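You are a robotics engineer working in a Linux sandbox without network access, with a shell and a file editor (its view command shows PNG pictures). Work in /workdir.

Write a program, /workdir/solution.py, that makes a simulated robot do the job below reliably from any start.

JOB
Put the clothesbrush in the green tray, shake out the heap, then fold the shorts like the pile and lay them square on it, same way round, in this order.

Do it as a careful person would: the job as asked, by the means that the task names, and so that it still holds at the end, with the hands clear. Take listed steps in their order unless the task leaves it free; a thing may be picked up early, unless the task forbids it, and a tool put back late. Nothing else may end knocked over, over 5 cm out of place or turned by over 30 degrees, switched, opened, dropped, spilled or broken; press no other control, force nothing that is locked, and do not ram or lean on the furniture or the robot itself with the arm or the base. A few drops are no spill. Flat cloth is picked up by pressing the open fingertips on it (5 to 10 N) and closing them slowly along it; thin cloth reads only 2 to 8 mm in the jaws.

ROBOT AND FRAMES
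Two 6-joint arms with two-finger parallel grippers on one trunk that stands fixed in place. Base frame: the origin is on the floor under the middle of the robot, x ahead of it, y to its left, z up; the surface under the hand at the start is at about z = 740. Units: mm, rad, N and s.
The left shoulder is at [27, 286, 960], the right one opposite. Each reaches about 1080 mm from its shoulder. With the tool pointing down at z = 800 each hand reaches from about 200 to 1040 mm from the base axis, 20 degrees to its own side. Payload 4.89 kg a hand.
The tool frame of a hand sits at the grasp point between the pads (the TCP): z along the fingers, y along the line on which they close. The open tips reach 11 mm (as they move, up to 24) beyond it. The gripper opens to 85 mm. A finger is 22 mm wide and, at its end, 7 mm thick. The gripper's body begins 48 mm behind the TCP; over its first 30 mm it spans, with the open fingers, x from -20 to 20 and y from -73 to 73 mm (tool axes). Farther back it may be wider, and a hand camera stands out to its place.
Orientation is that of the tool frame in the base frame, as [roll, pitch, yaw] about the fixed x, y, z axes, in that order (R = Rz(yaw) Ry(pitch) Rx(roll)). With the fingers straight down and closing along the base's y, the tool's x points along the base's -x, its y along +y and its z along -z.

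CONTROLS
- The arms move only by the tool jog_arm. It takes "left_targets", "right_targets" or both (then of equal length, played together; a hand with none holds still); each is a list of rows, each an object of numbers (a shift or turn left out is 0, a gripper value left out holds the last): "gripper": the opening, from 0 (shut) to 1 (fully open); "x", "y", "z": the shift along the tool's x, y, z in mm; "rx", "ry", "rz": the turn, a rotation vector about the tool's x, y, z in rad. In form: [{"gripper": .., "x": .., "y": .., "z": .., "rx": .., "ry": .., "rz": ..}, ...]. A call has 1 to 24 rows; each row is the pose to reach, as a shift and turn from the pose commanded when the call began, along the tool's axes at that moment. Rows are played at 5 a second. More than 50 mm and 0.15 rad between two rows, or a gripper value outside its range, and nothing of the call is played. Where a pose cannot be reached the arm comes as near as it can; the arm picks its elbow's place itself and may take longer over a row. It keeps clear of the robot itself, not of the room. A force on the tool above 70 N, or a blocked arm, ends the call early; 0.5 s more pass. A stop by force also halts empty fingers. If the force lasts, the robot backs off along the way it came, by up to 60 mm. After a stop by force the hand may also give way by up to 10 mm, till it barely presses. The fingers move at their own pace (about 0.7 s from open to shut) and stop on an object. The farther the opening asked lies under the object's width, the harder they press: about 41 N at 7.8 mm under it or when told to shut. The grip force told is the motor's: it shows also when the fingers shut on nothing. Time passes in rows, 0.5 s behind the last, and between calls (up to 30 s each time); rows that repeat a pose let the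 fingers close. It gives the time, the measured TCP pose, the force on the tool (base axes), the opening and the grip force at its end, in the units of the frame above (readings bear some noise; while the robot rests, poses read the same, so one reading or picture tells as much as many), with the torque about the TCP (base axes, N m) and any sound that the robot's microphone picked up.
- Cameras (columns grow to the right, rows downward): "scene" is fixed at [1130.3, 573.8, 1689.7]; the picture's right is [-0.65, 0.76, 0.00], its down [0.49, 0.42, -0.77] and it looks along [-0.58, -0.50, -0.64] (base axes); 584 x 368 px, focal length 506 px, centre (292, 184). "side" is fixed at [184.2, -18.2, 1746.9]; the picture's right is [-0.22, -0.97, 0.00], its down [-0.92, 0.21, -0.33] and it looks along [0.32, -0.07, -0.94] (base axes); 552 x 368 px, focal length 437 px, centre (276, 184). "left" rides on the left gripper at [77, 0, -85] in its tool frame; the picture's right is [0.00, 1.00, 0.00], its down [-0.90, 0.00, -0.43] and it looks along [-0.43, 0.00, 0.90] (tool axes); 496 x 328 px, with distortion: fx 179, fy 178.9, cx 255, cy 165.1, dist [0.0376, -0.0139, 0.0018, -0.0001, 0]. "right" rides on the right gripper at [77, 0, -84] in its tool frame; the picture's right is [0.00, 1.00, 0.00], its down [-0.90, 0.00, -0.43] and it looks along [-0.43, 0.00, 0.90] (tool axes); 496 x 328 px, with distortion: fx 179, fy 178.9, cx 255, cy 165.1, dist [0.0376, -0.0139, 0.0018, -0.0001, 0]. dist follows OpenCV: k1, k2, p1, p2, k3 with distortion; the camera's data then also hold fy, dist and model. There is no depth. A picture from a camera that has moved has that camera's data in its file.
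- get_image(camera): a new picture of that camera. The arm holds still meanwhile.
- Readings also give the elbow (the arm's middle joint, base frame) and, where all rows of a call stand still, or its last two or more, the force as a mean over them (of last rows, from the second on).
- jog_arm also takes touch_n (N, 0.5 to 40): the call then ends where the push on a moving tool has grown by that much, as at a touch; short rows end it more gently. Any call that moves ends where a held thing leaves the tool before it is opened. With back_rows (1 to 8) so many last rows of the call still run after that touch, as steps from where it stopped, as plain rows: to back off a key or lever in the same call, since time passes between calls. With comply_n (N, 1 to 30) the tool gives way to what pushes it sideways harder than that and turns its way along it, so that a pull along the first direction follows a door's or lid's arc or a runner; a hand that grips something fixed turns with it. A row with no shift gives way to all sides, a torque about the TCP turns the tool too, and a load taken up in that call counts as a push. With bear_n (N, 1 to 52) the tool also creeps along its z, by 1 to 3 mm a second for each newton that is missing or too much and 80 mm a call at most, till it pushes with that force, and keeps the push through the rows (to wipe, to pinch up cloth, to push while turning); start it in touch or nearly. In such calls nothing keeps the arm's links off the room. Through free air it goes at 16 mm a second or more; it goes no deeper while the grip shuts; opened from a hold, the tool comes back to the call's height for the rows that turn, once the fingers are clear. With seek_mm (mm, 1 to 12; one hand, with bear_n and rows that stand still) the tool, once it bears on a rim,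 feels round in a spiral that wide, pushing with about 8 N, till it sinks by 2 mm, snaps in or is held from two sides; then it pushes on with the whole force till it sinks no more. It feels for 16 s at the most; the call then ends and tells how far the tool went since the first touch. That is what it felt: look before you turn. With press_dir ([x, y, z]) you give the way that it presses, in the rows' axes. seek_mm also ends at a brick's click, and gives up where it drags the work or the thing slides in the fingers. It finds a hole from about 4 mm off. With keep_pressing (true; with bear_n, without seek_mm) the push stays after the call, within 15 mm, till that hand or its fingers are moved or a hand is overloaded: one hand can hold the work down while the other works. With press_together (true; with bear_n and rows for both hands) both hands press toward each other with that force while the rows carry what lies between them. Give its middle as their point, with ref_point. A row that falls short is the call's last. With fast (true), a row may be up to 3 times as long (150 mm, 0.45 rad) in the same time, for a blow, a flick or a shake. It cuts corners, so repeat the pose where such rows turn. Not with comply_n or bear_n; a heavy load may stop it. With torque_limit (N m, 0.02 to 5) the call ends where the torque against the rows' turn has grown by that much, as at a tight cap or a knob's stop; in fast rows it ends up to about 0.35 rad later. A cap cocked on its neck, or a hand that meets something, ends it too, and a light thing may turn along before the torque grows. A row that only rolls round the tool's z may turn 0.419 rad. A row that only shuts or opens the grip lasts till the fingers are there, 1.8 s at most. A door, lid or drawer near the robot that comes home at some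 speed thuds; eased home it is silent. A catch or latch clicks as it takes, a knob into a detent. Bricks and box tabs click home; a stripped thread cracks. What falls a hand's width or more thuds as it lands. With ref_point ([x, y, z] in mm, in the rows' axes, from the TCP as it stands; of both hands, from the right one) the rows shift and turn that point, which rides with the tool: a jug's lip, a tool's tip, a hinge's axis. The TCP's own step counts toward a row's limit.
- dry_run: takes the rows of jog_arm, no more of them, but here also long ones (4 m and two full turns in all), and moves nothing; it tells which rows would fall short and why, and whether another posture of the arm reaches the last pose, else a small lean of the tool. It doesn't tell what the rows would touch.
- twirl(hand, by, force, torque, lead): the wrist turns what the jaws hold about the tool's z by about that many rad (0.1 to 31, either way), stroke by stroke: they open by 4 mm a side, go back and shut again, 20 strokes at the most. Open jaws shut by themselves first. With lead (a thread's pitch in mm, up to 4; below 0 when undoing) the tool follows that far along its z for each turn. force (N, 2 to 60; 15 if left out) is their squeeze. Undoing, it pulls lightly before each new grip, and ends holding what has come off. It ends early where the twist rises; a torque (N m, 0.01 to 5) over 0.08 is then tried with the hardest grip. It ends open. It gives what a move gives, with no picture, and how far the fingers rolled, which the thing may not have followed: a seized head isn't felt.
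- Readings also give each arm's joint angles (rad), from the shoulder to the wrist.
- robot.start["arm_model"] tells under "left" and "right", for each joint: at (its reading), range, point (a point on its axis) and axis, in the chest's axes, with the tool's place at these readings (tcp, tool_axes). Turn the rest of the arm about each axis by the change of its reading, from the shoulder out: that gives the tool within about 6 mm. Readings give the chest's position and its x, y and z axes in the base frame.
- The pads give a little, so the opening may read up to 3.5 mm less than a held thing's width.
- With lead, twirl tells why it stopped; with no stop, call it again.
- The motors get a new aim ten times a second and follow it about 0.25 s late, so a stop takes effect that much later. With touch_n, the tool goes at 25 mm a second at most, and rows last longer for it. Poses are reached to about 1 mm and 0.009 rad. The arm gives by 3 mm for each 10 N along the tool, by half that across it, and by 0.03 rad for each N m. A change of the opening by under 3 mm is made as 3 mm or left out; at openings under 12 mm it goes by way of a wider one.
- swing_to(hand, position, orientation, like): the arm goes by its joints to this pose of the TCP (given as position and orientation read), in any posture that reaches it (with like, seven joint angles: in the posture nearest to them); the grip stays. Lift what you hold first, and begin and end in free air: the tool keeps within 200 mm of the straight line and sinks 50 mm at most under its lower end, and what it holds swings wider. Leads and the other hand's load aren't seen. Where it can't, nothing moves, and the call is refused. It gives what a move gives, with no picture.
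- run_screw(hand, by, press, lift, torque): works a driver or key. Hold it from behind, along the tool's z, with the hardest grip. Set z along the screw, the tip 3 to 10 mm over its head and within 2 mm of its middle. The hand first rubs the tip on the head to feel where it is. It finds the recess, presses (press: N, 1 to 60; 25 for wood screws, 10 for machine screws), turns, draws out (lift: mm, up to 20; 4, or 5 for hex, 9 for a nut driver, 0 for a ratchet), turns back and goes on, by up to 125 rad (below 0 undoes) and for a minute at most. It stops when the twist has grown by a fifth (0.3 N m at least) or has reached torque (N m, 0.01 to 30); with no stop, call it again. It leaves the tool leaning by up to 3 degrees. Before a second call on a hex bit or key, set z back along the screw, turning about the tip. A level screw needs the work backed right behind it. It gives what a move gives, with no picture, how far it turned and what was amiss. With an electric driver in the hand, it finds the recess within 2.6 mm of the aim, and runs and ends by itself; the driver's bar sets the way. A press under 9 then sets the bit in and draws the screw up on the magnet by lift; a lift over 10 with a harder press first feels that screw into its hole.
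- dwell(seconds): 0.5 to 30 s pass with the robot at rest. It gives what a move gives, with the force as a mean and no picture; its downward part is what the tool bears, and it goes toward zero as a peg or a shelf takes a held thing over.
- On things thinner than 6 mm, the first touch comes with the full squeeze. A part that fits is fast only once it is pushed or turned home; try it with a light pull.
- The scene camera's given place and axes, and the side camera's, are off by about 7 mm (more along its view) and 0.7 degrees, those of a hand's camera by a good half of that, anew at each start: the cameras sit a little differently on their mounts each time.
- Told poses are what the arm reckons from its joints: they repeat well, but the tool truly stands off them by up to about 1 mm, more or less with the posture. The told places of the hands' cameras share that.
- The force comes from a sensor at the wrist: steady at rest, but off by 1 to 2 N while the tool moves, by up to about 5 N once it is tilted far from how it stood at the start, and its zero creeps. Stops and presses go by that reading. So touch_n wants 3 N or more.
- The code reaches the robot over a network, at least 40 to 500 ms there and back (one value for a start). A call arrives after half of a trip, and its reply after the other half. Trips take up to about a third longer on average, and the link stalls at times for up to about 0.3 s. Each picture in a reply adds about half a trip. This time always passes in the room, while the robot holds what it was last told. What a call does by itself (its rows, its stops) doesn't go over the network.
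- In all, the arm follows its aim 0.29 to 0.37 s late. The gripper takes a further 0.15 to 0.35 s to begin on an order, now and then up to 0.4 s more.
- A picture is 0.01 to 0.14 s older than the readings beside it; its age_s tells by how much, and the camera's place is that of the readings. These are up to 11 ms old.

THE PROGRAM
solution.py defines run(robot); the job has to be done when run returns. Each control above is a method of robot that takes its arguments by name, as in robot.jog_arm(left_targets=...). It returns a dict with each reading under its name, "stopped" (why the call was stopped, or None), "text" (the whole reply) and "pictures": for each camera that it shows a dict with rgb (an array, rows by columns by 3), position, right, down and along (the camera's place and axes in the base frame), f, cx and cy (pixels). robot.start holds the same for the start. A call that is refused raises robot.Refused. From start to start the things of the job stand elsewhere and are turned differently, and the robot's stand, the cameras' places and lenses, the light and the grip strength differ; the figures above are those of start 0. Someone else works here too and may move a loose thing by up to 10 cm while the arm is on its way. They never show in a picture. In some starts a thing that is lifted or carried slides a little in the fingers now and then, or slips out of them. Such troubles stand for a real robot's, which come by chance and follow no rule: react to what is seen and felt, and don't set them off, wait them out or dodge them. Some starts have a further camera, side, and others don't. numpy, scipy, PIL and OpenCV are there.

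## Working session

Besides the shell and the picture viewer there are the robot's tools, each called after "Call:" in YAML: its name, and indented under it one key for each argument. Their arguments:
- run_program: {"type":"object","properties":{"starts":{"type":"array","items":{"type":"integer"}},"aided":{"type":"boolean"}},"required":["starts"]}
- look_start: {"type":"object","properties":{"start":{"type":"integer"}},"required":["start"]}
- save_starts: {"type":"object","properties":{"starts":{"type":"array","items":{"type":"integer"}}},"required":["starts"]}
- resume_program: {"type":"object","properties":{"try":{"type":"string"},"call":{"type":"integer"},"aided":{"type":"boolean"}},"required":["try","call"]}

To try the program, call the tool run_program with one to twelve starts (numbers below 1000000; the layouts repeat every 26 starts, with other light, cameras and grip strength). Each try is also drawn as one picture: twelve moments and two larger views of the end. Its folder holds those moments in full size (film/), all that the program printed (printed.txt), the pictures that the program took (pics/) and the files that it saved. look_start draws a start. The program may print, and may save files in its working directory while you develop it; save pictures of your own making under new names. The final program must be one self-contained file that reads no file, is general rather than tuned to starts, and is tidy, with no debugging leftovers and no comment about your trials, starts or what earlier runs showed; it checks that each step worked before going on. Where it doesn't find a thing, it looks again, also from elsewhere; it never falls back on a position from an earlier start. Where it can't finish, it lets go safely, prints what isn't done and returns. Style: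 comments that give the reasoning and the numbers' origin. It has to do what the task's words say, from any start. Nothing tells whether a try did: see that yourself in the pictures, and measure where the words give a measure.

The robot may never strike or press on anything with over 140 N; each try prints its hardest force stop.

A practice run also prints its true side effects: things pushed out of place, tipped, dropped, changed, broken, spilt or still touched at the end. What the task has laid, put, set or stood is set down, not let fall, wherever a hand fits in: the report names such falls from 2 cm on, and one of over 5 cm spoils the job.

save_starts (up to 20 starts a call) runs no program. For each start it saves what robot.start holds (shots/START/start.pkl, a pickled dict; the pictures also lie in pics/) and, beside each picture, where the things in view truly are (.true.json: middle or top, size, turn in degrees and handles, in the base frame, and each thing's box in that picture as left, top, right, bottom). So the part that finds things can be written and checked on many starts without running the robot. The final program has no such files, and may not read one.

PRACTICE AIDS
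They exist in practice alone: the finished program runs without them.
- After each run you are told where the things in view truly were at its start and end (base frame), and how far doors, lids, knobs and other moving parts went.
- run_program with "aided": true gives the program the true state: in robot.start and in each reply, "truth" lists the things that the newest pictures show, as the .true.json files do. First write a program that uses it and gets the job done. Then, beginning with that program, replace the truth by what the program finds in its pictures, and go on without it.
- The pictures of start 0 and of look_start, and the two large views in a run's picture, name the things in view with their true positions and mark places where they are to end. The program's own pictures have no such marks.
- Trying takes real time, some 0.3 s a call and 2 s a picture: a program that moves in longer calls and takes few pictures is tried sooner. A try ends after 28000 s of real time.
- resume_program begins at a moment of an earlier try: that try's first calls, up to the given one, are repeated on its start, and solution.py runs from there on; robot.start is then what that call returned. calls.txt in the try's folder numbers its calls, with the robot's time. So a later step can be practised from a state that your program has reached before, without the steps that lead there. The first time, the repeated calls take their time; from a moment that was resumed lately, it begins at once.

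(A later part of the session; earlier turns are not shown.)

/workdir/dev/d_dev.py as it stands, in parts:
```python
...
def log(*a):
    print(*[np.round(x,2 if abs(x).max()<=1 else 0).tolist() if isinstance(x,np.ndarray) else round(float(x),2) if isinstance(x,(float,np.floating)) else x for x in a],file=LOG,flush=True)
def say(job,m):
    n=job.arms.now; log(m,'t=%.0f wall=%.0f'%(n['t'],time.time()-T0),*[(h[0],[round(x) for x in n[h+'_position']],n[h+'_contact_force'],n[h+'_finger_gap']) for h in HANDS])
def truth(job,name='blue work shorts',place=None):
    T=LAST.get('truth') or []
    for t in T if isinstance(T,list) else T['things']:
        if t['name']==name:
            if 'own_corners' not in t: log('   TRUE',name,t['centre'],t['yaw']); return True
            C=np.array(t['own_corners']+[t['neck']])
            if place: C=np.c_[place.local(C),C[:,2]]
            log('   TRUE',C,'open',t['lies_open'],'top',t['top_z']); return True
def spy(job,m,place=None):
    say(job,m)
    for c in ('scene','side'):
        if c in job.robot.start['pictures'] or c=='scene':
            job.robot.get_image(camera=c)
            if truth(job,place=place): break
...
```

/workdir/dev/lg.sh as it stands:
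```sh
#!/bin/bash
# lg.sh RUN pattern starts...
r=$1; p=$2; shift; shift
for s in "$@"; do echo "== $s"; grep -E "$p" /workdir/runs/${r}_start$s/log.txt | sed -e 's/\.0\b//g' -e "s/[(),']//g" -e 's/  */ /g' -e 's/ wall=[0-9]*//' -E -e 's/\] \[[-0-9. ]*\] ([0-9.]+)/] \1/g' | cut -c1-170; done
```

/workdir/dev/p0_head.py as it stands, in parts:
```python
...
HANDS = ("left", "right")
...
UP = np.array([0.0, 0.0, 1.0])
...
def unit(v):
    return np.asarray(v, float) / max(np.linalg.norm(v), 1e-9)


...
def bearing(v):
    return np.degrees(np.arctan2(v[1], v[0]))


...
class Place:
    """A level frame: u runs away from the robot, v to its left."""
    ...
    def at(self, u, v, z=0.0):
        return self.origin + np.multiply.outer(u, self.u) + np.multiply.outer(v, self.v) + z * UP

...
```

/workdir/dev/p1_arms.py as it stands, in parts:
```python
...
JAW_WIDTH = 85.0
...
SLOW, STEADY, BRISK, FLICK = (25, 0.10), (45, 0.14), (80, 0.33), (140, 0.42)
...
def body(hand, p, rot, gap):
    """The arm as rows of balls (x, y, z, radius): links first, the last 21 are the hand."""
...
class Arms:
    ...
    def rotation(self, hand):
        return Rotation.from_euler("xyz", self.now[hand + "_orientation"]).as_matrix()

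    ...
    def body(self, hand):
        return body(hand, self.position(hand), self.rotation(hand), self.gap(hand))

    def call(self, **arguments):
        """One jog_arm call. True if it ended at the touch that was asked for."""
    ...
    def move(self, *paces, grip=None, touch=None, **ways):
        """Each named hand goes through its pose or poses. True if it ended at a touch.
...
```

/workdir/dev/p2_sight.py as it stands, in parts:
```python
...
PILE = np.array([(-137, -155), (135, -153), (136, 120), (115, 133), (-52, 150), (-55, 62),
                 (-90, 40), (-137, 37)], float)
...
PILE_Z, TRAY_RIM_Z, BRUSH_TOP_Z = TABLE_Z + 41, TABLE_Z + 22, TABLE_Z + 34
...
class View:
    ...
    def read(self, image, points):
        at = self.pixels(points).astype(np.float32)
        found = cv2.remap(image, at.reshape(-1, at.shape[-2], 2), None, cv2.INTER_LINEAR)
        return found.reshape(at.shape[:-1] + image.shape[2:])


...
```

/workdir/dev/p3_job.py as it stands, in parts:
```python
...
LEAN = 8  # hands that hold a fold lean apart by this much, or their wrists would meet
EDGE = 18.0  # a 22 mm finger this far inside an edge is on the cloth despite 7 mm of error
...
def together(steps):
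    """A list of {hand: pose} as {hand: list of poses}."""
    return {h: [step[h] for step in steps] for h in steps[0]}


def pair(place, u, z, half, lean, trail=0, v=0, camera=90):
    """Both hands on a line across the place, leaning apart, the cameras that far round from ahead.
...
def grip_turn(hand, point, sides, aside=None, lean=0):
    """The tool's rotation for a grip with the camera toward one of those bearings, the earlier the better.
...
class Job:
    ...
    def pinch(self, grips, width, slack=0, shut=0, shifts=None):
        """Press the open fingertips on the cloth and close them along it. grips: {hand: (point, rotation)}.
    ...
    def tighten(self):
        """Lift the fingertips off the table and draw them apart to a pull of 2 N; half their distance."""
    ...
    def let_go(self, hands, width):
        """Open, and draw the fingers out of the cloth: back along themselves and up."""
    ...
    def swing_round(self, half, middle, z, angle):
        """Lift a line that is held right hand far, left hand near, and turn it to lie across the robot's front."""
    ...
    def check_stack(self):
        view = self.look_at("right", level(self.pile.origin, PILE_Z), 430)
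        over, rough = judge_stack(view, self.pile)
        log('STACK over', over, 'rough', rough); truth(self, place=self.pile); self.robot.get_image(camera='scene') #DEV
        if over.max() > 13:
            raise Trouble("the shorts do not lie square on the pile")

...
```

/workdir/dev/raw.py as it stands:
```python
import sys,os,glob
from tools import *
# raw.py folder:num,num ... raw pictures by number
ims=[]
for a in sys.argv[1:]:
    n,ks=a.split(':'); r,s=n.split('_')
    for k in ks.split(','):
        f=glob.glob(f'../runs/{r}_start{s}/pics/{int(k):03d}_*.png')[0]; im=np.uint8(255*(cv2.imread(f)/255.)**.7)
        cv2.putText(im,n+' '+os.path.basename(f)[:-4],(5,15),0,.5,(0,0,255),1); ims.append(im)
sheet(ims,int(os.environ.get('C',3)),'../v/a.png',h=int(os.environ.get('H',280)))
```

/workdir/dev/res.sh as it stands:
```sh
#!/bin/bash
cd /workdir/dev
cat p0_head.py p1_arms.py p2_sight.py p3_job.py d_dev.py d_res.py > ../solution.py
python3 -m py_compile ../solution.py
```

```bash
cd /workdir/dev; echo 27; ./lg.sh 034 "" 27 | tail -32; echo; ./lg.sh 034 "" 50 | tail -22
```

```text
27
waist [473 426] [475 59] width 367.05 edge [-4 -6 -11 -7 -6]
 TRUE [[12 525 755] [26 13 741] [484 50 749] [485 421 754] [480 236 741]] open 0.84 top 801
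 gap [1 56]
between 430 [33 242] 56 off board 70.21
pinched left t=164 l [319 179 766] 28.3 r [380 -469 1181] 85.2
 gap [3 8]
between 430 [33 245] 8 off board 73.19
pinched left t=180 l [320 184 768] 4.8 r [380 -469 1181] 85.2
make room [0 0 0 0 0 0] 0 0
pinched right t=189 l [320 184 767] 4.8 r [720 185 767] 5.5
 pull 1.6 405.11
 pull 2.2 410.41
tight 1 t=191 l [314 184 776] 3.6 r [725 185 773] 5.2
lifted t=193 l [314 184 886] 3.6 r [724 185 882] 5.2
ridge hold t=196 l [455 380 1140] 3.6 r [458 -32 1138] 5.2
 TRUE [[193 471 881] [162 463 869] [157 -13 957] [194 -2 960] [170 -9 1141]] open 0.1 top 1146
laid half t=201 l [597 384 778] 3.6 r [603 -28 813] 5.2
half [189 189 189 190 193 193 193 197 197 200 203] slope 3.95 crease -26.5 sides [[6 277] [15 295] [18 305] [22 311]]
 TRUE [[211 286 742] [197 294 752] [-258 164 816] [-252 168 792] [-244 -15 788]] open 0.5 top 819
pile again [499 -62 0] -2.58 0.6
 TRUE folded blue shorts [496 -60 773] 90
pinched right t=223 l [355 197 777] 60 r [594 183 769] 7.6
pinched left t=229 l [355 196 768] 4.3 r [594 182 769] 7.2
TROUBLE the left hand does not hold all layers t=229 l [355 196 768] 4.3 r [594 182 769] 7.2
 tip 245.3 [805 74 1339] true 0 [819 3 1343]
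took left t=254 l [800 76 1351] 3.1 r [721 4 1656] 6
span 322.66
 tip 268 [837 -4 961] true 0 [810 -13 956]
took right t=272 l [720 2 1660] 3.1 r [832 -7 975] 0
stopped: stopped in row 5 right hand: the arm was blocked forearm on something outside; the commanded pose is now t
TROUBLE stopped in row 5 right hand: the arm was blocked forearm on something outside; the commanded pose is now the measured one t=276 l [720 2 1660] 3.1 r [754 -34 975]
END stopped in row 5 right hand: the arm was blocked forearm on something outside; the commanded pose is now the measured one t=276 l [720 2 1660] 3.1 r [754 -34 975] 85.

pinched left t=81 l [717 73 768] 6.9 r [380 -470 1181] 85.1
pile again [490 -199 0] 2.69 0.79
 TRUE folded blue shorts [490 -198 773] 94
 tip 97.8 [718 6 1204] true 3 [766 123 1281]
took right t=104 l [720 -1 1660] 7.1 r [712 4 1217] 7.1
span 442.8
 tip 117.9 [710 9 1126] true 1 [707 4 1114]
took left t=124 l [705 11 1140] 4.8 r [719 0 1661] 6.4
span 520.79
 tip 140.3 [721 23 1117] true 3 [806 -52 1186]
took right t=148 l [720 0 1660] 4.8 r [715 21 1129] 6
span 531.37
 tip 167.9 [748 37 1111] true 1 [752 55 1101]
took left t=172 l [743 40 1124] 2.3 r [719 1 1660] 4.4
span 538.19
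 tip 189.8 [802 -57 955] true 0 [828 -35 939]
stopped: stopped in row 5 right hand: the arm was blocked forearm on something outside; the commanded pose is now t
TROUBLE stopped in row 5 right hand: the arm was blocked forearm on something outside; the commanded pose is now the measured one t=192 l [721 1 1660] 2.3 r [777 -64 971]
 tip 207.6 [814 -38 949] true 0 [823 -32 937]
stopped: stopped in row 6 right hand: the arm was blocked forearm on something outside; the commanded pose is now t
TROUBLE stopped in row 6 right hand: the arm was blocked forearm on something outside; the commanded pose is now the measured one t=210 l [720 0 1660] 2.3 r [774 -52 964]
END stopped in row 6 right hand: the arm was blocked forearm on something outside; the commanded pose is now the measured one t=210 l [720 0 1660] 2.3 r [774 -52 964] 85.
```

```bash
cd /workdir/dev; ./lg.sh 034 "" 41 | tail -48;  ./lg.sh 034 "" 44 | tail -30
```

```text
pinched right t=329 l [482 277 776] 60.5 r [719 256 770] 7.5
pinched left t=334 l [484 276 769] 10 r [719 256 770] 7.5
 pull 0.52 241.42
 pull 2.44 246.82
tight 1 t=337 l [478 277 777] 9.2 r [724 255 777] 3.6
lifted t=338 l [477 277 886] 8.8 r [723 255 886] 3.6
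crease hold t=342 l [525 95 1122] 6.8 r [531 -152 1119] 3.6
 TRUE [[2 138 934] [-44 141 902] [-47 21 828] [-116 25 864] [-97 -147 865]] open 0.1 top 1129
laid on pile t=347 l [710 102 810] 5.2 r [714 -147 810] 4
STACK over [21 7 -6 -8] rough 15.15
 TRUE [[-62 151 782] [-85 145 784] [-163 22 771] [-130 23 819] [-128 -153 793]] open 0.31 top 822
TROUBLE the shorts do not lie square on the pile t=354 l [379 468 1180] 85.2 r [602 -13 1126] 85.2
pinched left t=373 l [658 47 814] 9.6 r [380 -470 1181] 85.2
pile again [590 -11 0] 0.84 0.82
 TRUE folded blue shorts [593 -1 773] 93
 tip 393.1 [784 -6 1381] true 2 [797 68 1466]
took right t=399 l [720 0 1658] 8.5 r [778 -8 1395] 8.1
span 270.28
 tip 416.3 [739 -25 1123] true 0 [763 -26 1115]
took left t=423 l [734 -22 1137] 0 r [720 0 1661] 4.4
 tip 433.5 [744 -29 1123] true 0 [762 -28 1115]
took left t=440 l [740 -26 1137] 0 r [720 1 1661] 4.4
 tip 449.8 [737 -25 1123] true 0 [760 -29 1114]
took left t=456 l [731 -23 1137] 0 r [720 0 1661] 4.4
 tip 466.4 [746 -26 1123] true 0 [763 -29 1115]
took left t=474 l [741 -24 1136] 0 r [720 1 1661] 4.4
 tip 484.2 [743 -33 1123] true 0 [761 -32 1115]
took left t=491 l [738 -30 1138] 0 r [720 0 1661] 4.4
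TROUBLE the hanging tip was missed t=495 l [514 88 1166] 84.8 r [720 0 1661] 4.4
END the hanging tip was missed t=495 l [514 88 1166] 84.8 r [720 0 1661] 4.4
Traceback most recent call last:
 File "solution.py" line 1252 in script
 if why: job.put_down
 ~~~~~~~~~~~~^^
 File "solution.py" line 776 in put_down
 self.arms.moveBRISK STEADY **{hand: [np.r_[spot[:2] TABLE_Z + z lean * ahead 0] for z lean in 720 70 110 30]
 ~~~~~~~~~~~~~~^^^^^^^^^^^^^^^^^^^^^^^^^^^^^^^^^^^^^^^^^^^^^^^^^^^^^^^^^^^^^^^^^^^^^^^^^^^^^^^^^^^^^^^^^^^^^^^^^^^^^^^^^^^^^^^
 otherhand: parkedotherhand}
 ^^^^^^^^^^^^^^^^^^^^^^^^^^^^^^^^^^
 File "solution.py" line 246 in move
 rows = self.pathways paces
 File "solution.py" line 221 in path
 ways = {h: [self.poseh] + [within_reachh q for q in np.atleast_2dw] for h w in ways.items}
 ~~~~~~~~~~~~^^^^^^
 File "solution.py" line 164 in within_reach
 raise Troublef"the {hand} hand cannot reach {pose[:3].round}"
<run_path>.Trouble: the right hand cannot reach [ 799. 205. 1460.]

 pull 4.74 406.99
tight 1 t=209 l [416 -19 779] 4.7 r [706 266 773] 5.9
lifted t=210 l [417 -20 888] 4.7 r [707 266 883] 5.9
ridge hold t=214 l [383 212 1140] 4.7 r [669 -76 1140] 5.9
 TRUE [[178 484 873] [141 469 871] [161 -5 960] [215 21 982] [171 3 1134]] open 0.13 top 1147
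laid half t=219 l [483 317 779] 4.7 r [769 27 812] 5.9
half [198 198 198 200 200 202 202 202 204 204 208] slope 2.7 crease -15.53 sides [[-5 260] [5 277] [3 286] [6 289]]
 TRUE [[212 287 746] [199 284 755] [-262 164 800] [-245 150 792] [-242 -14 785]] open 0.49 top 808
pile again [701 -84 0] 41.07 0.58
 TRUE folded blue shorts [695 -79 773] 132
pinched right t=242 l [449 32 776] 60.5 r [616 184 770] 7.1
pinched left t=247 l [449 31 769] 10.8 r [615 184 770] 7.1
 pull 1.26 229.96
 pull 3.53 233.58
tight 1 t=250 l [446 29 777] 6.5 r [618 186 777] 4.7
lifted t=251 l [446 29 887] 6.5 r [618 186 886] 4.7
crease hold t=255 l [591 -55 1121] 5.9 r [745 -229 1120] 4.3
 TRUE [[-43 113 884] [-15 112 924] [-108 14 852] [-57 5 843] [-86 -149 845]] open 0.09 top 1121
laid on pile t=260 l [729 67 812] 5.6 r [880 -107 815] 5.3
STACK over [-1 25 6 -10] rough 11.13
 TRUE [[-105 105 791] [-64 117 787] [-132 5 819] [-143 -7 796] [-135 -161 799]] open 0.31 top 819
TROUBLE the shorts do not lie square on the pile t=266 l [382 472 1178] 85.2 r [708 -77 1126] 85.2
pinched left t=284 l [713 4 815] 8.1 r [379 -469 1180] 85.2
pile again [700 -84 0] 41.94 0.81
 TRUE folded blue shorts [695 -79 773] 132
 tip 302.9 [788 -33 1369] true 0 [710 77 1461]
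took right t=309 l [720 0 1661] 5.3 r [782 -35 1383] 7.1
span 286.35
TROUBLE nothing is seen to hang from the hand t=318 l [468 108 1094] 85.2 r [718 0 1660] 5.9
END nothing is seen to hang from the hand t=318 l [468 108 1094] 85.2 r [718 0 1660] 5.9
```

```bash
cd /workdir/dev; ./lg.sh 034 "" 34 | sed -n 12,62p; ./lg.sh 034 "" 31 | sed -n 22,70p
```

```text
hover contrast 0.37
stopped: stopped in row 2 right hand: the force on the tool changed by as much as was asked; the commanded pose now l
put t=25 l [381 470 1180] 85.1 r [441 -219 773] 39.6
tray [441 -220 0] -16.6 0.49
 TRUE green tray [441 -223 751] 74
brush [443 -216 0] -17.12 0.81
 TRUE clothesbrush [441 -219 761] -17
heap tip [716 338 752] [-0.98 -0.22 0]
 TRUE [[514 326 742] [627 317 741] [616 312 769] [571 284 742] [655 359 788]] open 0.21 top 849
pinched left t=48 l [672 325 774] 7.7 r [379 -470 1180] 85.1
pile again [472 57 0] -0.07 0.83
 TRUE folded blue shorts [473 55 773] 91
 tip 67.4 [738 4 1135] true 0 [727 20 1136]
took right t=74 l [719 -1 1659] 5.3 r [733 1 1149] 4
span 510.49
stopped: stopped in row 7 left hand: the held thing left the tool; the commanded pose is now the measured one
TROUBLE stopped in row 7 left hand: the held thing left the tool; the commanded pose is now the measured one t=77 l [718 184 1407] 0 r [721 -184 1213] 2.4
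 tip 93.8 [845 -47 1006] true 1 [798 -50 1004]
took left t=100 l [840 -44 1020] 3.5 r [721 -1 1661] 2.4
span 652.84
 tip 116.6 [784 6 988] true 0 [831 -16 978]
took right t=124 l [720 1 1660] 3.3 r [778 4 1001] 2
span 662.34
hem hold 584 454 t=138 l [881 579 1242] 3.3 r [881 8 1240] 2
 TRUE [[596 10 1123] [592 522 1224] [622 372 818] [650 13 891] [629 182 837]] open 0.18 top 1246
waist [451 367] [396 7] width 364.08 edge [-4 6 9 10 8]
 TRUE [[147 -20 799] [37 505 736] [458 370 742] [388 5 765] [437 178 743]] open 0.65 top 822
off board 57.56
pinched left t=157 l [731 402 768] 3.3 r [680 67 771] 50.4
pinched right t=161 l [731 402 768] 3.3 r [685 91 767] 3.5
stretched 170 t=166 l [497 415 1330] 3.3 r [498 67 1330] 3.5
waist hold t=169 l [497 415 1330] 3.3 r [497 67 1330] 3.5
 TRUE [[81 -50 884] [122 469 886] [218 348 1308] [205 11 1324] [220 177 1306]] open 0.21 top 1333
dragged t=175 l [770 447 780] 3.3 r [755 110 780] 3.5
waist [492 396] [462 40] width 357.22 edge [-3 -3 -2 -3 -2]
 TRUE [[-2 16 753] [50 508 689] [491 390 748] [457 39 755] [481 215 742]] open 0.89 top 799
 gap [6 58]
between 430 [47 260] 58 off board 90.71
pinched left t=190 l [345 320 767] 26.8 r [380 -470 1180] 85.1
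 gap [2 6]
between 430 [47 262] 6 off board 92.7
pinched left t=205 l [344 320 768] 3.5 r [380 -470 1180] 85.1
make room [0 0 0 0 0 0] 0 0
stopped: stopped in row 9 left hand: the force on the tool passed its limit at 70 N the readings are from after the 
TROUBLE inner stopped in row 9 left hand: the force on the tool passed its limit at 70 N the readings are from after the stop; the commanded pose is now the measured one
waist [489 396] [453 43] width 354.78 edge [-2 3 2 2 -1]
 TRUE [[-11 59 743] [28 506 727] [489 391 748] [447 41 759] [480 215 742]] open 0.86 top 803
off board 114.52
pinched left t=222 l [768 430 768] 4.4 r [737 104 775] 50.4
pinched right t=226 l [768 429 768] 4.4 r [740 128 766] 4.4
stretched 170 t=231 l [498 414 1330] 4.4 r [497 67 1330] 4.4
 TRUE [[650 158 741] [767 163 741] [781 272 743] [632 299 743] [737 227 741]] open 0.18 top 863
pinched left t=43 l [590 217 793] 9.5 r [380 -470 1180] 85.1
pile again [587 -101 0] 3.1 0.86
 TRUE folded blue shorts [589 -93 773] 94
 tip 63.4 [735 58 1321] true 0 [726 67 1319]
took right t=72 l [718 0 1660] 7.2 r [730 54 1334] 3.6
span 330.06
 tip 87.9 [686 51 958] true 1 [685 56 955]
took left t=94 l [680 54 973] 2.3 r [719 0 1660] 3.2
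span 690.64
hem hold 595 465 t=108 l [998 416 1237] 2.3 r [999 -154 1238] 2.3
 TRUE [[608 -53 1209] [608 528 1217] [541 452 799] [543 77 772] [567 263 771]] open 0.17 top 1251
waist [452 461] [500 91] width 372.82 edge [1 2 3 2 1]
 TRUE [[39 -53 784] [36 523 728] [450 467 751] [494 90 754] [482 275 742]] open 0.73 top 805
off board 154.67
pinched left t=128 l [844 328 767] 5.6 r [889 -14 774] 50
pinched right t=131 l [844 328 767] 4.3 r [887 9 767] 4.3
stretched 170 t=136 l [603 251 1330] 4.3 r [604 -97 1329] 3.6
waist hold t=139 l [603 250 1330] 4.3 r [603 -97 1329] 3.6
 TRUE [[33 -105 894] [74 455 878] [214 350 1318] [205 10 1320] [223 180 1291]] open 0.33 top 1328
dragged t=145 l [868 305 780] 4.3 r [868 -34 781] 3.6
waist [477 419] [468 55] width 364.11 edge [-3 -2 -0 -2 -0]
 TRUE [[3 -26 752] [14 520 701] [480 423 750] [462 58 754] [474 239 742]] open 0.89 top 797
 gap [2 62]
between 430 [42 250] 62 off board 87
pinched left t=160 l [446 146 766] 22.3 r [379 -469 1180] 85.1
 gap [0 6]
between 430 [42 250] 6 off board 87
pinched left t=176 l [446 146 767] 7.2 r [379 -469 1180] 85.1
make room [0 0 0 0 0 0] 0 0
pinched right t=190 l [446 146 767] 7.2 r [847 134 769] 8.8
 pull 0.61 406.46
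 pull 1.71 411.04
 pull 3.21 416.32
tight 2 t=193 l [438 147 774] 7.2 r [854 133 775] 8.5
lifted t=195 l [438 147 884] 6.8 r [854 133 883] 8.5
ridge hold t=198 l [572 341 1141] 6.8 r [573 -73 1141] 3.2
 TRUE [[139 491 872] [164 489 876] [197 77 956] [166 62 960] [169 5 1127]] open 0.16 top 1149
laid half t=203 l [718 342 779] 6.5 r [716 -73 813] 3.2
half [208 208 211 211 211 214 214 217 217 220 226] slope 4.49 crease -7.47 sides [[10 256] [25 275] [20 283] [18 287]]
 TRUE [[207 279 771] [215 289 745] [-188 181 782] [-204 172 792] [-252 -4 783]] open 0.46 top 830
TROUBLE the halves do not lie on each other t=209 l [584 181 1106] 85.1 r [380 -470 1178] 85.1
heap tip [467 380 752] [0.68 -0.74 0]
 TRUE [[471 382 771] [461 391 745] [538 -19 782] [545 -36 792] [717 -98 783]] open 0.46 top 830
pinched left t=232 l [499 347 769] 8.5 r [380 -471 1180] 85.1
pile again [588 -101 0] 2.72 0.85
 TRUE folded blue shorts [590 -93 773] 94
 tip 252.8 [780 -8 1192] true 3 [675 81 1274]
took right t=261 l [720 -1 1660] 7.2 r [775 -9 1204] 4
```

```bash
cd /workdir/dev; S=n C=4 H=330 python3 pick.py 034 33,34,41,44 S; cp ../v/a.png ../v/b.png;  S=so C=4 H=280 R=340 python3 pick.py 034 27,31,33,34,41,44 R
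```

```text
(no output)
```

View /workdir/v/b.png

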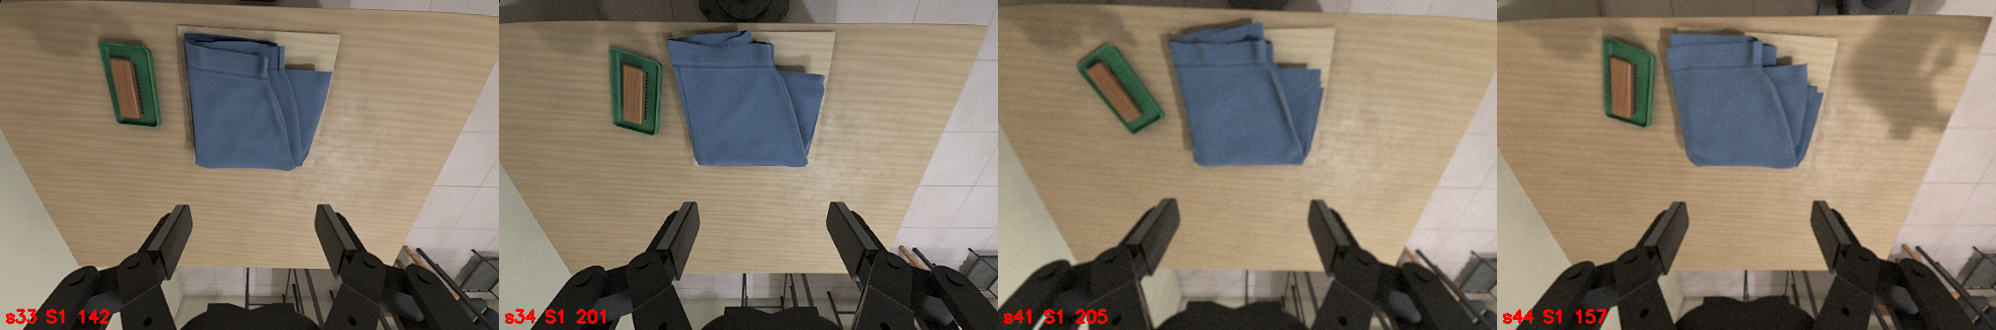

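View /workdir/v/a.png

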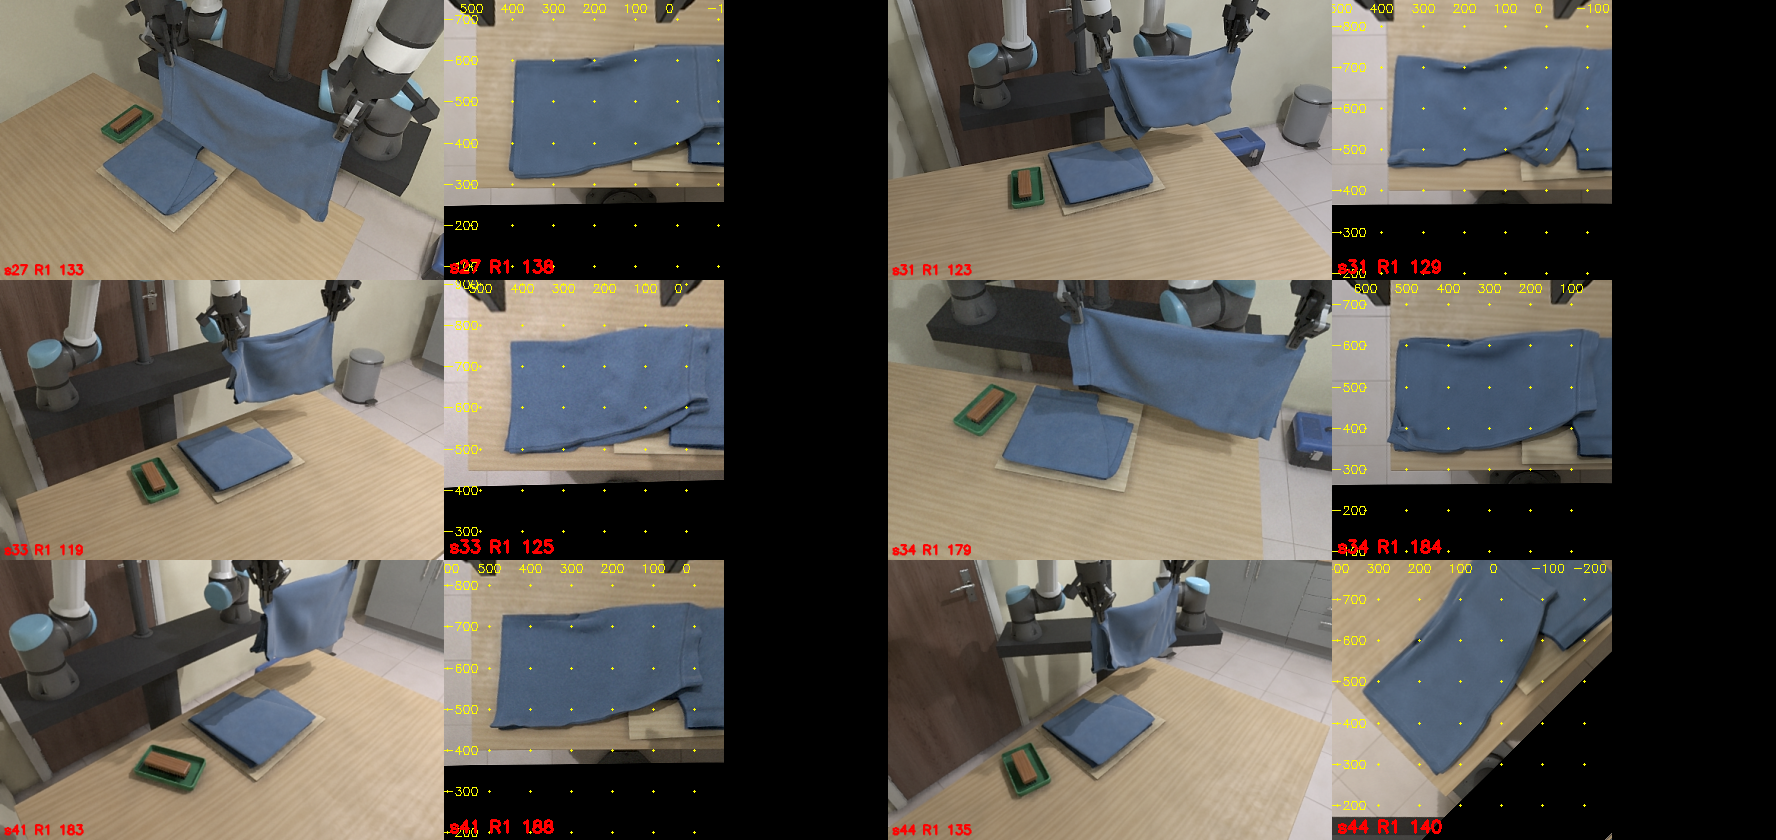

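```bash
cd /workdir/dev
grep -A1 -E "force on the tool passed" ../runs/034_start34/log.txt | cut -c1-420; awk '$2>195 && $2<225' ../runs/034_start34/calls.txt; echo; awk '$2>195 && $2<232' ../runs/034_start27/calls.txt; grep -E "^pile" ../runs/034_start27/log.txt; ls ../runs/034_start34/film; ./lg.sh 034 "" 50 | head -30
```

```text
stopped: stopped in row 9 (left hand): the force on the tool passed its limit at 70 N (the readings are from after the 
TROUBLE inner stopped in row 9 (left hand): the force on the tool passed its limit at 70 N (the readings are from after the stop); the commanded pose is now the measured one
waist [489.0, 396.0] [453.0, 43.0] width 354.78 edge [-2.0, 3.0, 2.0, 2.0, -1.0]
100 196.2 s jog_arm
101 196.4 s get_image
102 197.9 s jog_arm
103 204.6 s jog_arm
104 207.0 s jog_arm
105 209.6 s jog_arm
106 212.0 s jog_arm
107 215.4 s jog_arm
108 215.6 s get_image
109 219.1 s jog_arm
110 222.3 s jog_arm

106 196.5 s jog_arm
107 196.6 s get_image
108 201.0 s jog_arm
109 202.7 s jog_arm
110 204.1 s jog_arm
111 206.8 s jog_arm
112 206.9 s get_image
113 208.9 s jog_arm
114 209.0 s get_image
115 212.4 s jog_arm
116 222.7 s jog_arm
117 228.6 s jog_arm
118 230.5 s jog_arm
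pile [487.0, -56.0, 0.0] -0.33 0.72 table [289.0, -55.0, 0.0] 0.67 546.0
pile again [492.0, -62.0, 0.0] 0.23 0.85
pile again [499.0, -62.0, 0.0] -2.58 0.6
00_0s.png
01_26s.png
02_61s.png
03_80s.png
04_105s.png
05_133s.png
06_166s.png
07_205s.png
08_247s.png
09_283s.png
10_341s.png
11_372s.png
== 50
variant 0
pile [491 -195 0] 2.06 0.76 table [301 -202 0] 0.06 542
brush [697 -111 0] -89.99 0.68
 TRUE clothesbrush [698 -114 757] 90
tray [422 -467 0] 1.85 0.67
tray [423 -476 0] 8.13 0.8
 TRUE green tray [422 -475 751] 98
brush [698 -108 0] -89.8 0.83
 TRUE clothesbrush [698 -114 757] 90
brush t=15 l [380 470 1180] 85.1 r [699 -108 769] 39.6
stopped: stopped in row 7 right hand: the held thing left the tool; the commanded pose is now the measured one
TROUBLE stopped in row 7 right hand: the held thing left the tool; the commanded pose is now the measured one t=17 l [380 470 1180] 85.1 r [699 -285 814] 25.3
pile [491 -198 0] 3.08 0.76 table [302 -209 0] 0.08 546
brush [691 -211 0] 61.9 0.67
 TRUE clothesbrush [690 -214 757] 62
tray [422 -474 0] 8.73 0.7
tray [423 -476 0] 8.23 0.8
 TRUE green tray [422 -475 751] 98
brush [693 -209 0] 62.23 0.75
 TRUE clothesbrush [690 -214 757] 62
brush t=35 l [379 470 1180] 85.1 r [693 -210 769] 39.6
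stopped: stopped in row 6 right hand: the held thing left the tool; the commanded pose is now the measured one
TROUBLE stopped in row 6 right hand: the held thing left the tool; the commanded pose is now the measured one t=36 l [379 470 1180] 85.1 r [694 -363 814] 25.3
pile [489 -199 0] 2.78 0.76 table [327 -207 0] -2.22 570
brush [695 -294 0] 53.13 0.6
 TRUE clothesbrush [691 -295 762] 54
tray [422 -474 0] 8.21 0.8
tray [423 -476 0] 8.02 0.81
 TRUE green tray [422 -475 751] 98
```

```bash
cd /workdir/dev; cat > d_res.py <<'P'
import os
def variant(r):
    k=int(open('/tmp/var.txt').read()); open('/tmp/var.txt','w').write(str(k+1)); return k
VS=[dict(F=10,n=15,w=60),dict(F=20,n=5,w=60),dict(F=20,n=15,w=60),dict(F=5,n=15,w=60),dict(F=10,n=15,w=80),dict(F=10,n=5,w=60,inset=14)]
def variants(k): return VS[k%len(VS)]
def restore(job,line):
    import re
    x=[float(v) for v in re.findall(r'-?\d+\.?\d*',line)]
    job.pile=Place(x[0:2],x[3]); job.table=Place(x[5:7],x[8]); job.left_edge=x[9]
def stroke(self, hand, first, last, force, still=4, shift=0 * UP):
        axes = self.arms.rotation(hand).T
        rows = [dict(zip(("x", "y", "z", "gripper"), map(float, (*(k * axes @ shift), (first + k * (last - first)) / JAW_WIDTH))))
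                for k in [0] * still + list(np.linspace(0,1,VAR['n']+1)[1:])]
        self.arms.call(**{hand + "_targets": rows}, bear_n=VAR['F'], press_dir=[float(c) for c in -axes[:, 2]])
Job.stroke=stroke
def script(job):
  self=job
  try:
    restore(job,'pile [494.0, -61.0, 0.0] -0.2 0.8 table [289.0, -55.0, 0.0] 0.67 546.0')
    log(VAR)
    near,far=np.array([355,197,743.]),np.array([594,183,743.]); d=unit(far-near); ins=VAR.get('inset',0); near=near+ins*d
    line = bearing(near - far)
    near_rot = grip_turn("left", near, [line], lean=10)
    far_rot = grip_turn("right", far, line + np.r_[180, 170, 160, 150], body("left", near + 40 * UP, near_rot, 60), 10)
    near_rot = grip_turn("left", near, [line], body("right", far + 40 * UP, far_rot, 60), 10)
    self.pinch({"right": (far, far_rot), "left": (near, near_rot)}, VAR['w'])
    half = self.tighten()
    v = PILE[:, 1].min() + EDGE + half
    self.swing_round(half, self.pile.at(-60, v), PILE_Z + 340, self.pile.angle)
    spy(self, 'crease hold', self.pile) #DEV
    way = [(-200, 320, 0), (-200, 200, 20), (-120, 150, 28), (0, 90, 40), (100, 40, 40), (PILE[:, 0].max() - 12, 28, 40)]
    self.arms.move(STEADY, **together([pair(self.pile, u, PILE_Z + z, half, LEAN, trail, v) for u, z, trail in way]))
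    say(self, 'laid on pile') #DEV
    self.let_go(HANDS, 36)
    self.check_stack()
  except Exception:
    import traceback; log(traceback.format_exc()[-200:])
P
sed -i "s/log('   TRUE',C,'open',t\['lies_open'\],'top',t\['top_z'\])/log('   TRUE',C,'open',t['lies_open'],'top',t['top_z'],*(['X',place.local(np.array(t['corners']))] if place else []))/" d_dev.py; grep -c "'X'" d_dev.py
echo 0 > /tmp/var.txt; ./res.sh
```

```text
1
```

Call:
resume_program:
  try: "034_start27"
  call: 114
  aided: true

```text
start 27: the program ran to its end; ended at 245 s after 14 calls; force stops 0; side effects: none; picture: runs/035_start27/film.png
truly, at the start (base frame, mm): clothesbrush middle [710.0, 10.0, 757.0], turned 92.0 degrees; brush tray top [436.0, -320.0, 744.0], turned 92.0 degrees; blue work shorts middle [574.0, 322.0, 773.0], its own corners (two of the hem, then the upper outer ends) [[622.0, 344.0, 742.0], [509.0, 352.0, 741.0], [520.0, 358.0, 769.0], [566.0, 385.0, 742.0]], the middle of its top edge [481.0, 311.0, 788.0], 21% lying open; folded blue shorts middle [496.0, -60.0, 773.0], turned 90.0 degrees; folded blue shorts middle [504.0, -60.0, 757.0], turned 87.0 degrees; plywood board middle [492.0, -66.0, 744.0], turned 88.0 degrees; green tray middle [436.0, -320.0, 751.0], turned 92.0 degrees
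truly, at the end (base frame, mm): clothesbrush middle [436.0, -322.0, 761.0], turned 1.0 degrees; brush tray top [436.0, -320.0, 744.0], turned 92.0 degrees; blue work shorts middle [498.0, -93.0, 791.0], its own corners (two of the hem, then the upper outer ends) [[397.0, 55.0, 789.0], [440.0, 82.0, 787.0], [354.0, -43.0, 803.0], [348.0, -58.0, 789.0]], the middle of its top edge [360.0, -226.0, 797.0], 31% lying open; folded blue shorts middle [496.0, -60.0, 773.0], turned 90.0 degrees; folded blue shorts middle [504.0, -60.0, 757.0], turned 87.0 degrees; plywood board middle [492.0, -66.0, 744.0], turned 88.0 degrees
```

Call:
resume_program:
  try: "034_start27"
  call: 114
  aided: true

```text
start 27: the program ran to its end; ended at 222 s after 3 calls; force stops 1, the hardest at 70 N; side effects: work shorts is still touched; picture: runs/036_start27/film.png
truly, at the start (base frame, mm): clothesbrush middle [710.0, 10.0, 757.0], turned 92.0 degrees; brush tray top [436.0, -320.0, 744.0], turned 92.0 degrees; blue work shorts middle [574.0, 322.0, 773.0], its own corners (two of the hem, then the upper outer ends) [[622.0, 344.0, 742.0], [509.0, 352.0, 741.0], [520.0, 358.0, 769.0], [566.0, 385.0, 742.0]], the middle of its top edge [481.0, 311.0, 788.0], 21% lying open; folded blue shorts middle [496.0, -60.0, 773.0], turned 90.0 degrees; folded blue shorts middle [504.0, -60.0, 757.0], turned 87.0 degrees; plywood board middle [492.0, -66.0, 744.0], turned 88.0 degrees; green tray middle [436.0, -320.0, 751.0], turned 92.0 degrees
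truly, at the end (base frame, mm): clothesbrush middle [436.0, -322.0, 761.0], turned 1.0 degrees; brush tray top [436.0, -320.0, 744.0], turned 92.0 degrees; blue work shorts middle [495.0, 164.0, 761.0], its own corners (two of the hem, then the upper outer ends) [[356.0, 404.0, 745.0], [338.0, 375.0, 752.0], [452.0, -49.0, 816.0], [447.0, -47.0, 793.0]], the middle of its top edge [628.0, -40.0, 789.0], 47% lying open; plywood board middle [492.0, -66.0, 744.0], turned 88.0 degrees; folded blue shorts middle [496.0, -60.0, 773.0], turned 90.0 degrees; folded blue shorts middle [504.0, -60.0, 757.0], turned 87.0 degrees
```

Call:
resume_program:
  try: "034_start27"
  call: 114
  aided: true

```text
start 27: the program ran to its end; ended at 226 s after 3 calls; force stops 1, the hardest at 70 N; side effects: work shorts is still touched; picture: runs/037_start27/film.png
truly, at the start (base frame, mm): clothesbrush middle [710.0, 10.0, 757.0], turned 92.0 degrees; brush tray top [436.0, -320.0, 744.0], turned 92.0 degrees; blue work shorts middle [574.0, 322.0, 773.0], its own corners (two of the hem, then the upper outer ends) [[622.0, 344.0, 742.0], [509.0, 352.0, 741.0], [520.0, 358.0, 769.0], [566.0, 385.0, 742.0]], the middle of its top edge [481.0, 311.0, 788.0], 21% lying open; folded blue shorts middle [496.0, -60.0, 773.0], turned 90.0 degrees; folded blue shorts middle [504.0, -60.0, 757.0], turned 87.0 degrees; plywood board middle [492.0, -66.0, 744.0], turned 88.0 degrees; green tray middle [436.0, -320.0, 751.0], turned 92.0 degrees
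truly, at the end (base frame, mm): clothesbrush middle [436.0, -322.0, 761.0], turned 1.0 degrees; brush tray top [436.0, -320.0, 744.0], turned 92.0 degrees; blue work shorts middle [495.0, 164.0, 761.0], its own corners (two of the hem, then the upper outer ends) [[357.0, 407.0, 746.0], [339.0, 378.0, 752.0], [453.0, -51.0, 816.0], [447.0, -48.0, 793.0]], the middle of its top edge [628.0, -41.0, 788.0], 47% lying open; plywood board middle [492.0, -66.0, 744.0], turned 88.0 degrees; folded blue shorts middle [496.0, -60.0, 773.0], turned 90.0 degrees; folded blue shorts middle [504.0, -60.0, 757.0], turned 87.0 degrees
```

Call:
resume_program:
  try: "034_start27"
  call: 114
  aided: true

```text
start 27: the program ran to its end; ended at 258 s after 14 calls; force stops 0; side effects: none; picture: runs/038_start27/film.png
truly, at the start (base frame, mm): clothesbrush middle [710.0, 10.0, 757.0], turned 92.0 degrees; brush tray top [436.0, -320.0, 744.0], turned 92.0 degrees; blue work shorts middle [574.0, 322.0, 773.0], its own corners (two of the hem, then the upper outer ends) [[622.0, 344.0, 742.0], [509.0, 352.0, 741.0], [520.0, 358.0, 769.0], [566.0, 385.0, 742.0]], the middle of its top edge [481.0, 311.0, 788.0], 21% lying open; folded blue shorts middle [496.0, -60.0, 773.0], turned 90.0 degrees; folded blue shorts middle [504.0, -60.0, 757.0], turned 87.0 degrees; plywood board middle [492.0, -66.0, 744.0], turned 88.0 degrees; green tray middle [436.0, -320.0, 751.0], turned 92.0 degrees
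truly, at the end (base frame, mm): clothesbrush middle [436.0, -322.0, 761.0], turned 1.0 degrees; brush tray top [436.0, -320.0, 744.0], turned 92.0 degrees; blue work shorts middle [474.0, -132.0, 791.0], its own corners (two of the hem, then the upper outer ends) [[390.0, -166.0, 782.0], [435.0, 77.0, 786.0], [350.0, -46.0, 789.0], [316.0, -132.0, 786.0]], the middle of its top edge [365.0, -226.0, 802.0], 35% lying open; folded blue shorts middle [496.0, -60.0, 773.0], turned 90.0 degrees; folded blue shorts middle [504.0, -59.0, 757.0], turned 87.0 degrees; plywood board middle [492.0, -66.0, 744.0], turned 88.0 degrees
```

```bash
cd /workdir/dev; for r in 035 036 037 038; do ./lg.sh $r "^\{|pinched|tight|hold|TRUE|STACK|laid|Trouble|stopped" 27; done
```

```text
== 27
{F: 10 n: 15 w: 60 k: 0}
pinched right t=220 l [352 199 776] 60 r [596 185 770] 7.2
pinched left t=227 l [353 198 768] 4.3 r [596 185 770] 6.8
tight 1 t=229 l [348 199 776] 4.3 r [598 183 776] 6.8
crease hold t=234 l [435 51 1120] 3.6 r [435 -198 1121] 6.5
 TRUE [[-58 108 889] [-39 137 929] [-92 15 849] [-65 -2 844] [-85 -164 862]] open 0.08 top 1124 X [[-9 -150] [-38 138] [-56 140] [-81 -168]]
laid on pile t=238 l [618 53 810] 3.6 r [616 -199 811] 6.5
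STACK over [1 11 -6 -6] rough 9.72
 TRUE [[-97 116 789] [-54 143 787] [-140 18 803] [-146 2 789] [-133 -165 797]] open 0.31 top 810 X [[127 -154] [126 120] [-97 116] [-135 -164]]
== 27
{F: 20 n: 5 w: 60 k: 1}
pinched right t=218 l [352 198 776] 60 r [596 184 769] 7.6
stopped: stopped in row 10 left hand: the force on the tool passed its limit at 70 N the readings are from after the
e Troublestopped
<run_path>.Trouble: stopped in row 10 left hand: the force on the tool passed its limit at 70 N the readings are from after the stop; the commanded pose is now the measur
== 27
{F: 20 n: 15 w: 60 k: 2}
pinched right t=220 l [352 198 776] 60 r [597 184 768] 8.4
stopped: stopped in row 14 left hand: the force on the tool passed its limit at 70 N the readings are from after the
e Troublestopped
<run_path>.Trouble: stopped in row 14 left hand: the force on the tool passed its limit at 70 N the readings are from after the stop; the commanded pose is now the measur
== 27
{F: 5 n: 15 w: 60 k: 3}
pinched right t=227 l [352 199 776] 60 r [595 184 769] 6.8
pinched left t=240 l [352 198 768] 6.5 r [595 184 769] 6.8
tight 1 t=242 l [347 199 778] 4 r [599 183 778] 6.5
crease hold t=247 l [435 54 1121] 4 r [434 -199 1120] 5.2
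 TRUE [[4 -113 782] [-25 117 927] [-109 17 848] [-110 -70 814] [-120 -157 861]] open 0.13 top 1119 X [[18 -222] [-29 130] [-58 128] [-121 -165]]
laid on pile t=251 l [616 55 809] 4 r [616 -198 811] 5.2
STACK over [31 63 -8 -10] rough 9.91
 TRUE [[-104 -105 782] [-59 138 786] [-144 14 789] [-178 -72 786] [-128 -165 802]] open 0.35 top 818 X [[125 -155] [113 123] [-58 145] [-128 -194]]
 raise Trouble"the shorts do not lie square on the pile"
<run_path>.Trouble: the shorts do not lie square on the pile
```

```bash
cd /workdir/dev; sed -i 's/^VS=.*/VS=[dict(F=10,n=5,w=60,inset=14),dict(F=10,n=5,w=80,inset=14)]/' d_res.py; echo 0 > /tmp/var.txt; ./res.sh; grep -o "wall=[0-9]*" ../runs/03[58]_start27/log.txt | tr '\n' ' '; H=330 C=3 python3 raw.py 034_27:138 035_27:$(ls ../runs/035_start27/pics | grep -E "scene.png|right.png" | tail -3 | cut -c1-3 | tr '\n' ',' | sed 's/,$//')
```

```text
../runs/035_start27/log.txt:wall=710 ../runs/035_start27/log.txt:wall=761 ../runs/035_start27/log.txt:wall=775 ../runs/035_start27/log.txt:wall=784 ../runs/035_start27/log.txt:wall=806 ../runs/035_start27/log.txt:wall=836 ../runs/038_start27/log.txt:wall=75 ../runs/038_start27/log.txt:wall=149 ../runs/038_start27/log.txt:wall=159 ../runs/038_start27/log.txt:wall=165 ../runs/038_start27/log.txt:wall=182 ../runs/038_start27/log.txt:wall=206 
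```

Call:
resume_program:
  try: "034_start27"
  call: 114
  aided: true

```text
start 27: the program ran to its end; ended at 242 s after 14 calls; force stops 0; side effects: none; picture: runs/039_start27/film.png
truly, at the start (base frame, mm): clothesbrush middle [710.0, 10.0, 757.0], turned 92.0 degrees; brush tray top [436.0, -320.0, 744.0], turned 92.0 degrees; blue work shorts middle [574.0, 322.0, 773.0], its own corners (two of the hem, then the upper outer ends) [[622.0, 344.0, 742.0], [509.0, 352.0, 741.0], [520.0, 358.0, 769.0], [566.0, 385.0, 742.0]], the middle of its top edge [481.0, 311.0, 788.0], 21% lying open; folded blue shorts middle [496.0, -60.0, 773.0], turned 90.0 degrees; folded blue shorts middle [504.0, -60.0, 757.0], turned 87.0 degrees; plywood board middle [492.0, -66.0, 744.0], turned 88.0 degrees; green tray middle [436.0, -320.0, 751.0], turned 92.0 degrees
truly, at the end (base frame, mm): clothesbrush middle [436.0, -322.0, 761.0], turned 1.0 degrees; brush tray top [436.0, -320.0, 744.0], turned 92.0 degrees; blue work shorts middle [496.0, -93.0, 791.0], its own corners (two of the hem, then the upper outer ends) [[397.0, 52.0, 793.0], [436.0, 78.0, 786.0], [354.0, -41.0, 802.0], [348.0, -58.0, 789.0]], the middle of its top edge [357.0, -225.0, 797.0], 31% lying open; folded blue shorts middle [497.0, -60.0, 773.0], turned 90.0 degrees; folded blue shorts middle [504.0, -60.0, 757.0], turned 87.0 degrees; plywood board middle [492.0, -66.0, 744.0], turned 88.0 degrees
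```

Call:
resume_program:
  try: "034_start27"
  call: 114
  aided: true

```text
start 27: the program ran to its end; ended at 242 s after 14 calls; force stops 0; side effects: none; picture: runs/040_start27/film.png
truly, at the start (base frame, mm): clothesbrush middle [710.0, 10.0, 757.0], turned 92.0 degrees; brush tray top [436.0, -320.0, 744.0], turned 92.0 degrees; blue work shorts middle [574.0, 322.0, 773.0], its own corners (two of the hem, then the upper outer ends) [[622.0, 344.0, 742.0], [509.0, 352.0, 741.0], [520.0, 358.0, 769.0], [566.0, 385.0, 742.0]], the middle of its top edge [481.0, 311.0, 788.0], 21% lying open; folded blue shorts middle [496.0, -60.0, 773.0], turned 90.0 degrees; folded blue shorts middle [504.0, -60.0, 757.0], turned 87.0 degrees; plywood board middle [492.0, -66.0, 744.0], turned 88.0 degrees; green tray middle [436.0, -320.0, 751.0], turned 92.0 degrees
truly, at the end (base frame, mm): clothesbrush middle [436.0, -322.0, 761.0], turned 1.0 degrees; brush tray top [436.0, -320.0, 744.0], turned 92.0 degrees; blue work shorts middle [508.0, -88.0, 791.0], its own corners (two of the hem, then the upper outer ends) [[415.0, 67.0, 789.0], [452.0, 83.0, 786.0], [368.0, -38.0, 809.0], [361.0, -48.0, 791.0]], the middle of its top edge [366.0, -219.0, 797.0], 31% lying open; folded blue shorts middle [497.0, -60.0, 773.0], turned 90.0 degrees; folded blue shorts middle [504.0, -60.0, 757.0], turned 87.0 degrees; plywood board middle [492.0, -66.0, 744.0], turned 88.0 degrees
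```

```bash
cd /workdir/dev; for r in 039 040; do ./lg.sh $r "^\{|pinched|tight|hold|TRUE|STACK|laid|Trouble|stopped" 27; done
```

```text
== 27
{F: 10 n: 5 w: 60 inset: 14 k: 0}
pinched right t=218 l [365 197 776] 60 r [595 185 769] 6.5
pinched left t=224 l [366 197 768] 6.8 r [595 185 769] 6.5
tight 1 t=226 l [362 198 776] 6.8 r [599 183 776] 6.5
crease hold t=231 l [433 38 1120] 6.5 r [434 -197 1123] 6
 TRUE [[-55 105 886] [-44 133 926] [-97 19 852] [-64 2 843] [-89 -161 861]] open 0.08 top 1123 X [[-7 -152] [-43 135] [-58 138] [-83 -166]]
laid on pile t=235 l [617 38 811] 6 r [616 -200 811] 5.5
STACK over [3 11 -4 -10] rough 9.52
 TRUE [[-97 113 793] [-58 139 786] [-140 20 802] [-146 2 789] [-136 -164 797]] open 0.31 top 809 X [[126 -158] [116 119] [-97 113] [-137 -164]]
== 27
{F: 10 n: 5 w: 80 inset: 14 k: 1}
pinched right t=218 l [365 198 776] 80 r [596 183 769] 9.6
pinched left t=224 l [366 197 769] 7.2 r [596 183 769] 9.2
tight 1 t=226 l [361 198 778] 7.2 r [598 183 776] 7.9
crease hold t=230 l [434 38 1120] 6.8 r [435 -197 1122] 7.6
 TRUE [[-53 121 903] [-27 139 941] [-95 19 863] [-62 7 856] [-86 -162 870]] open 0.08 top 1132 X [[1 -132] [-26 140] [-47 143] [-86 -162]]
laid on pile t=235 l [618 40 811] 6.8 r [616 -199 812] 7.6
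STACK over [-3 5 6 -2] rough 10.26
 TRUE [[-79 128 789] [-43 144 786] [-126 23 809] [-133 13 791] [-127 -158 797]] open 0.31 top 815 X [[117 -163] [131 126] [-79 128] [-129 -157]]
```

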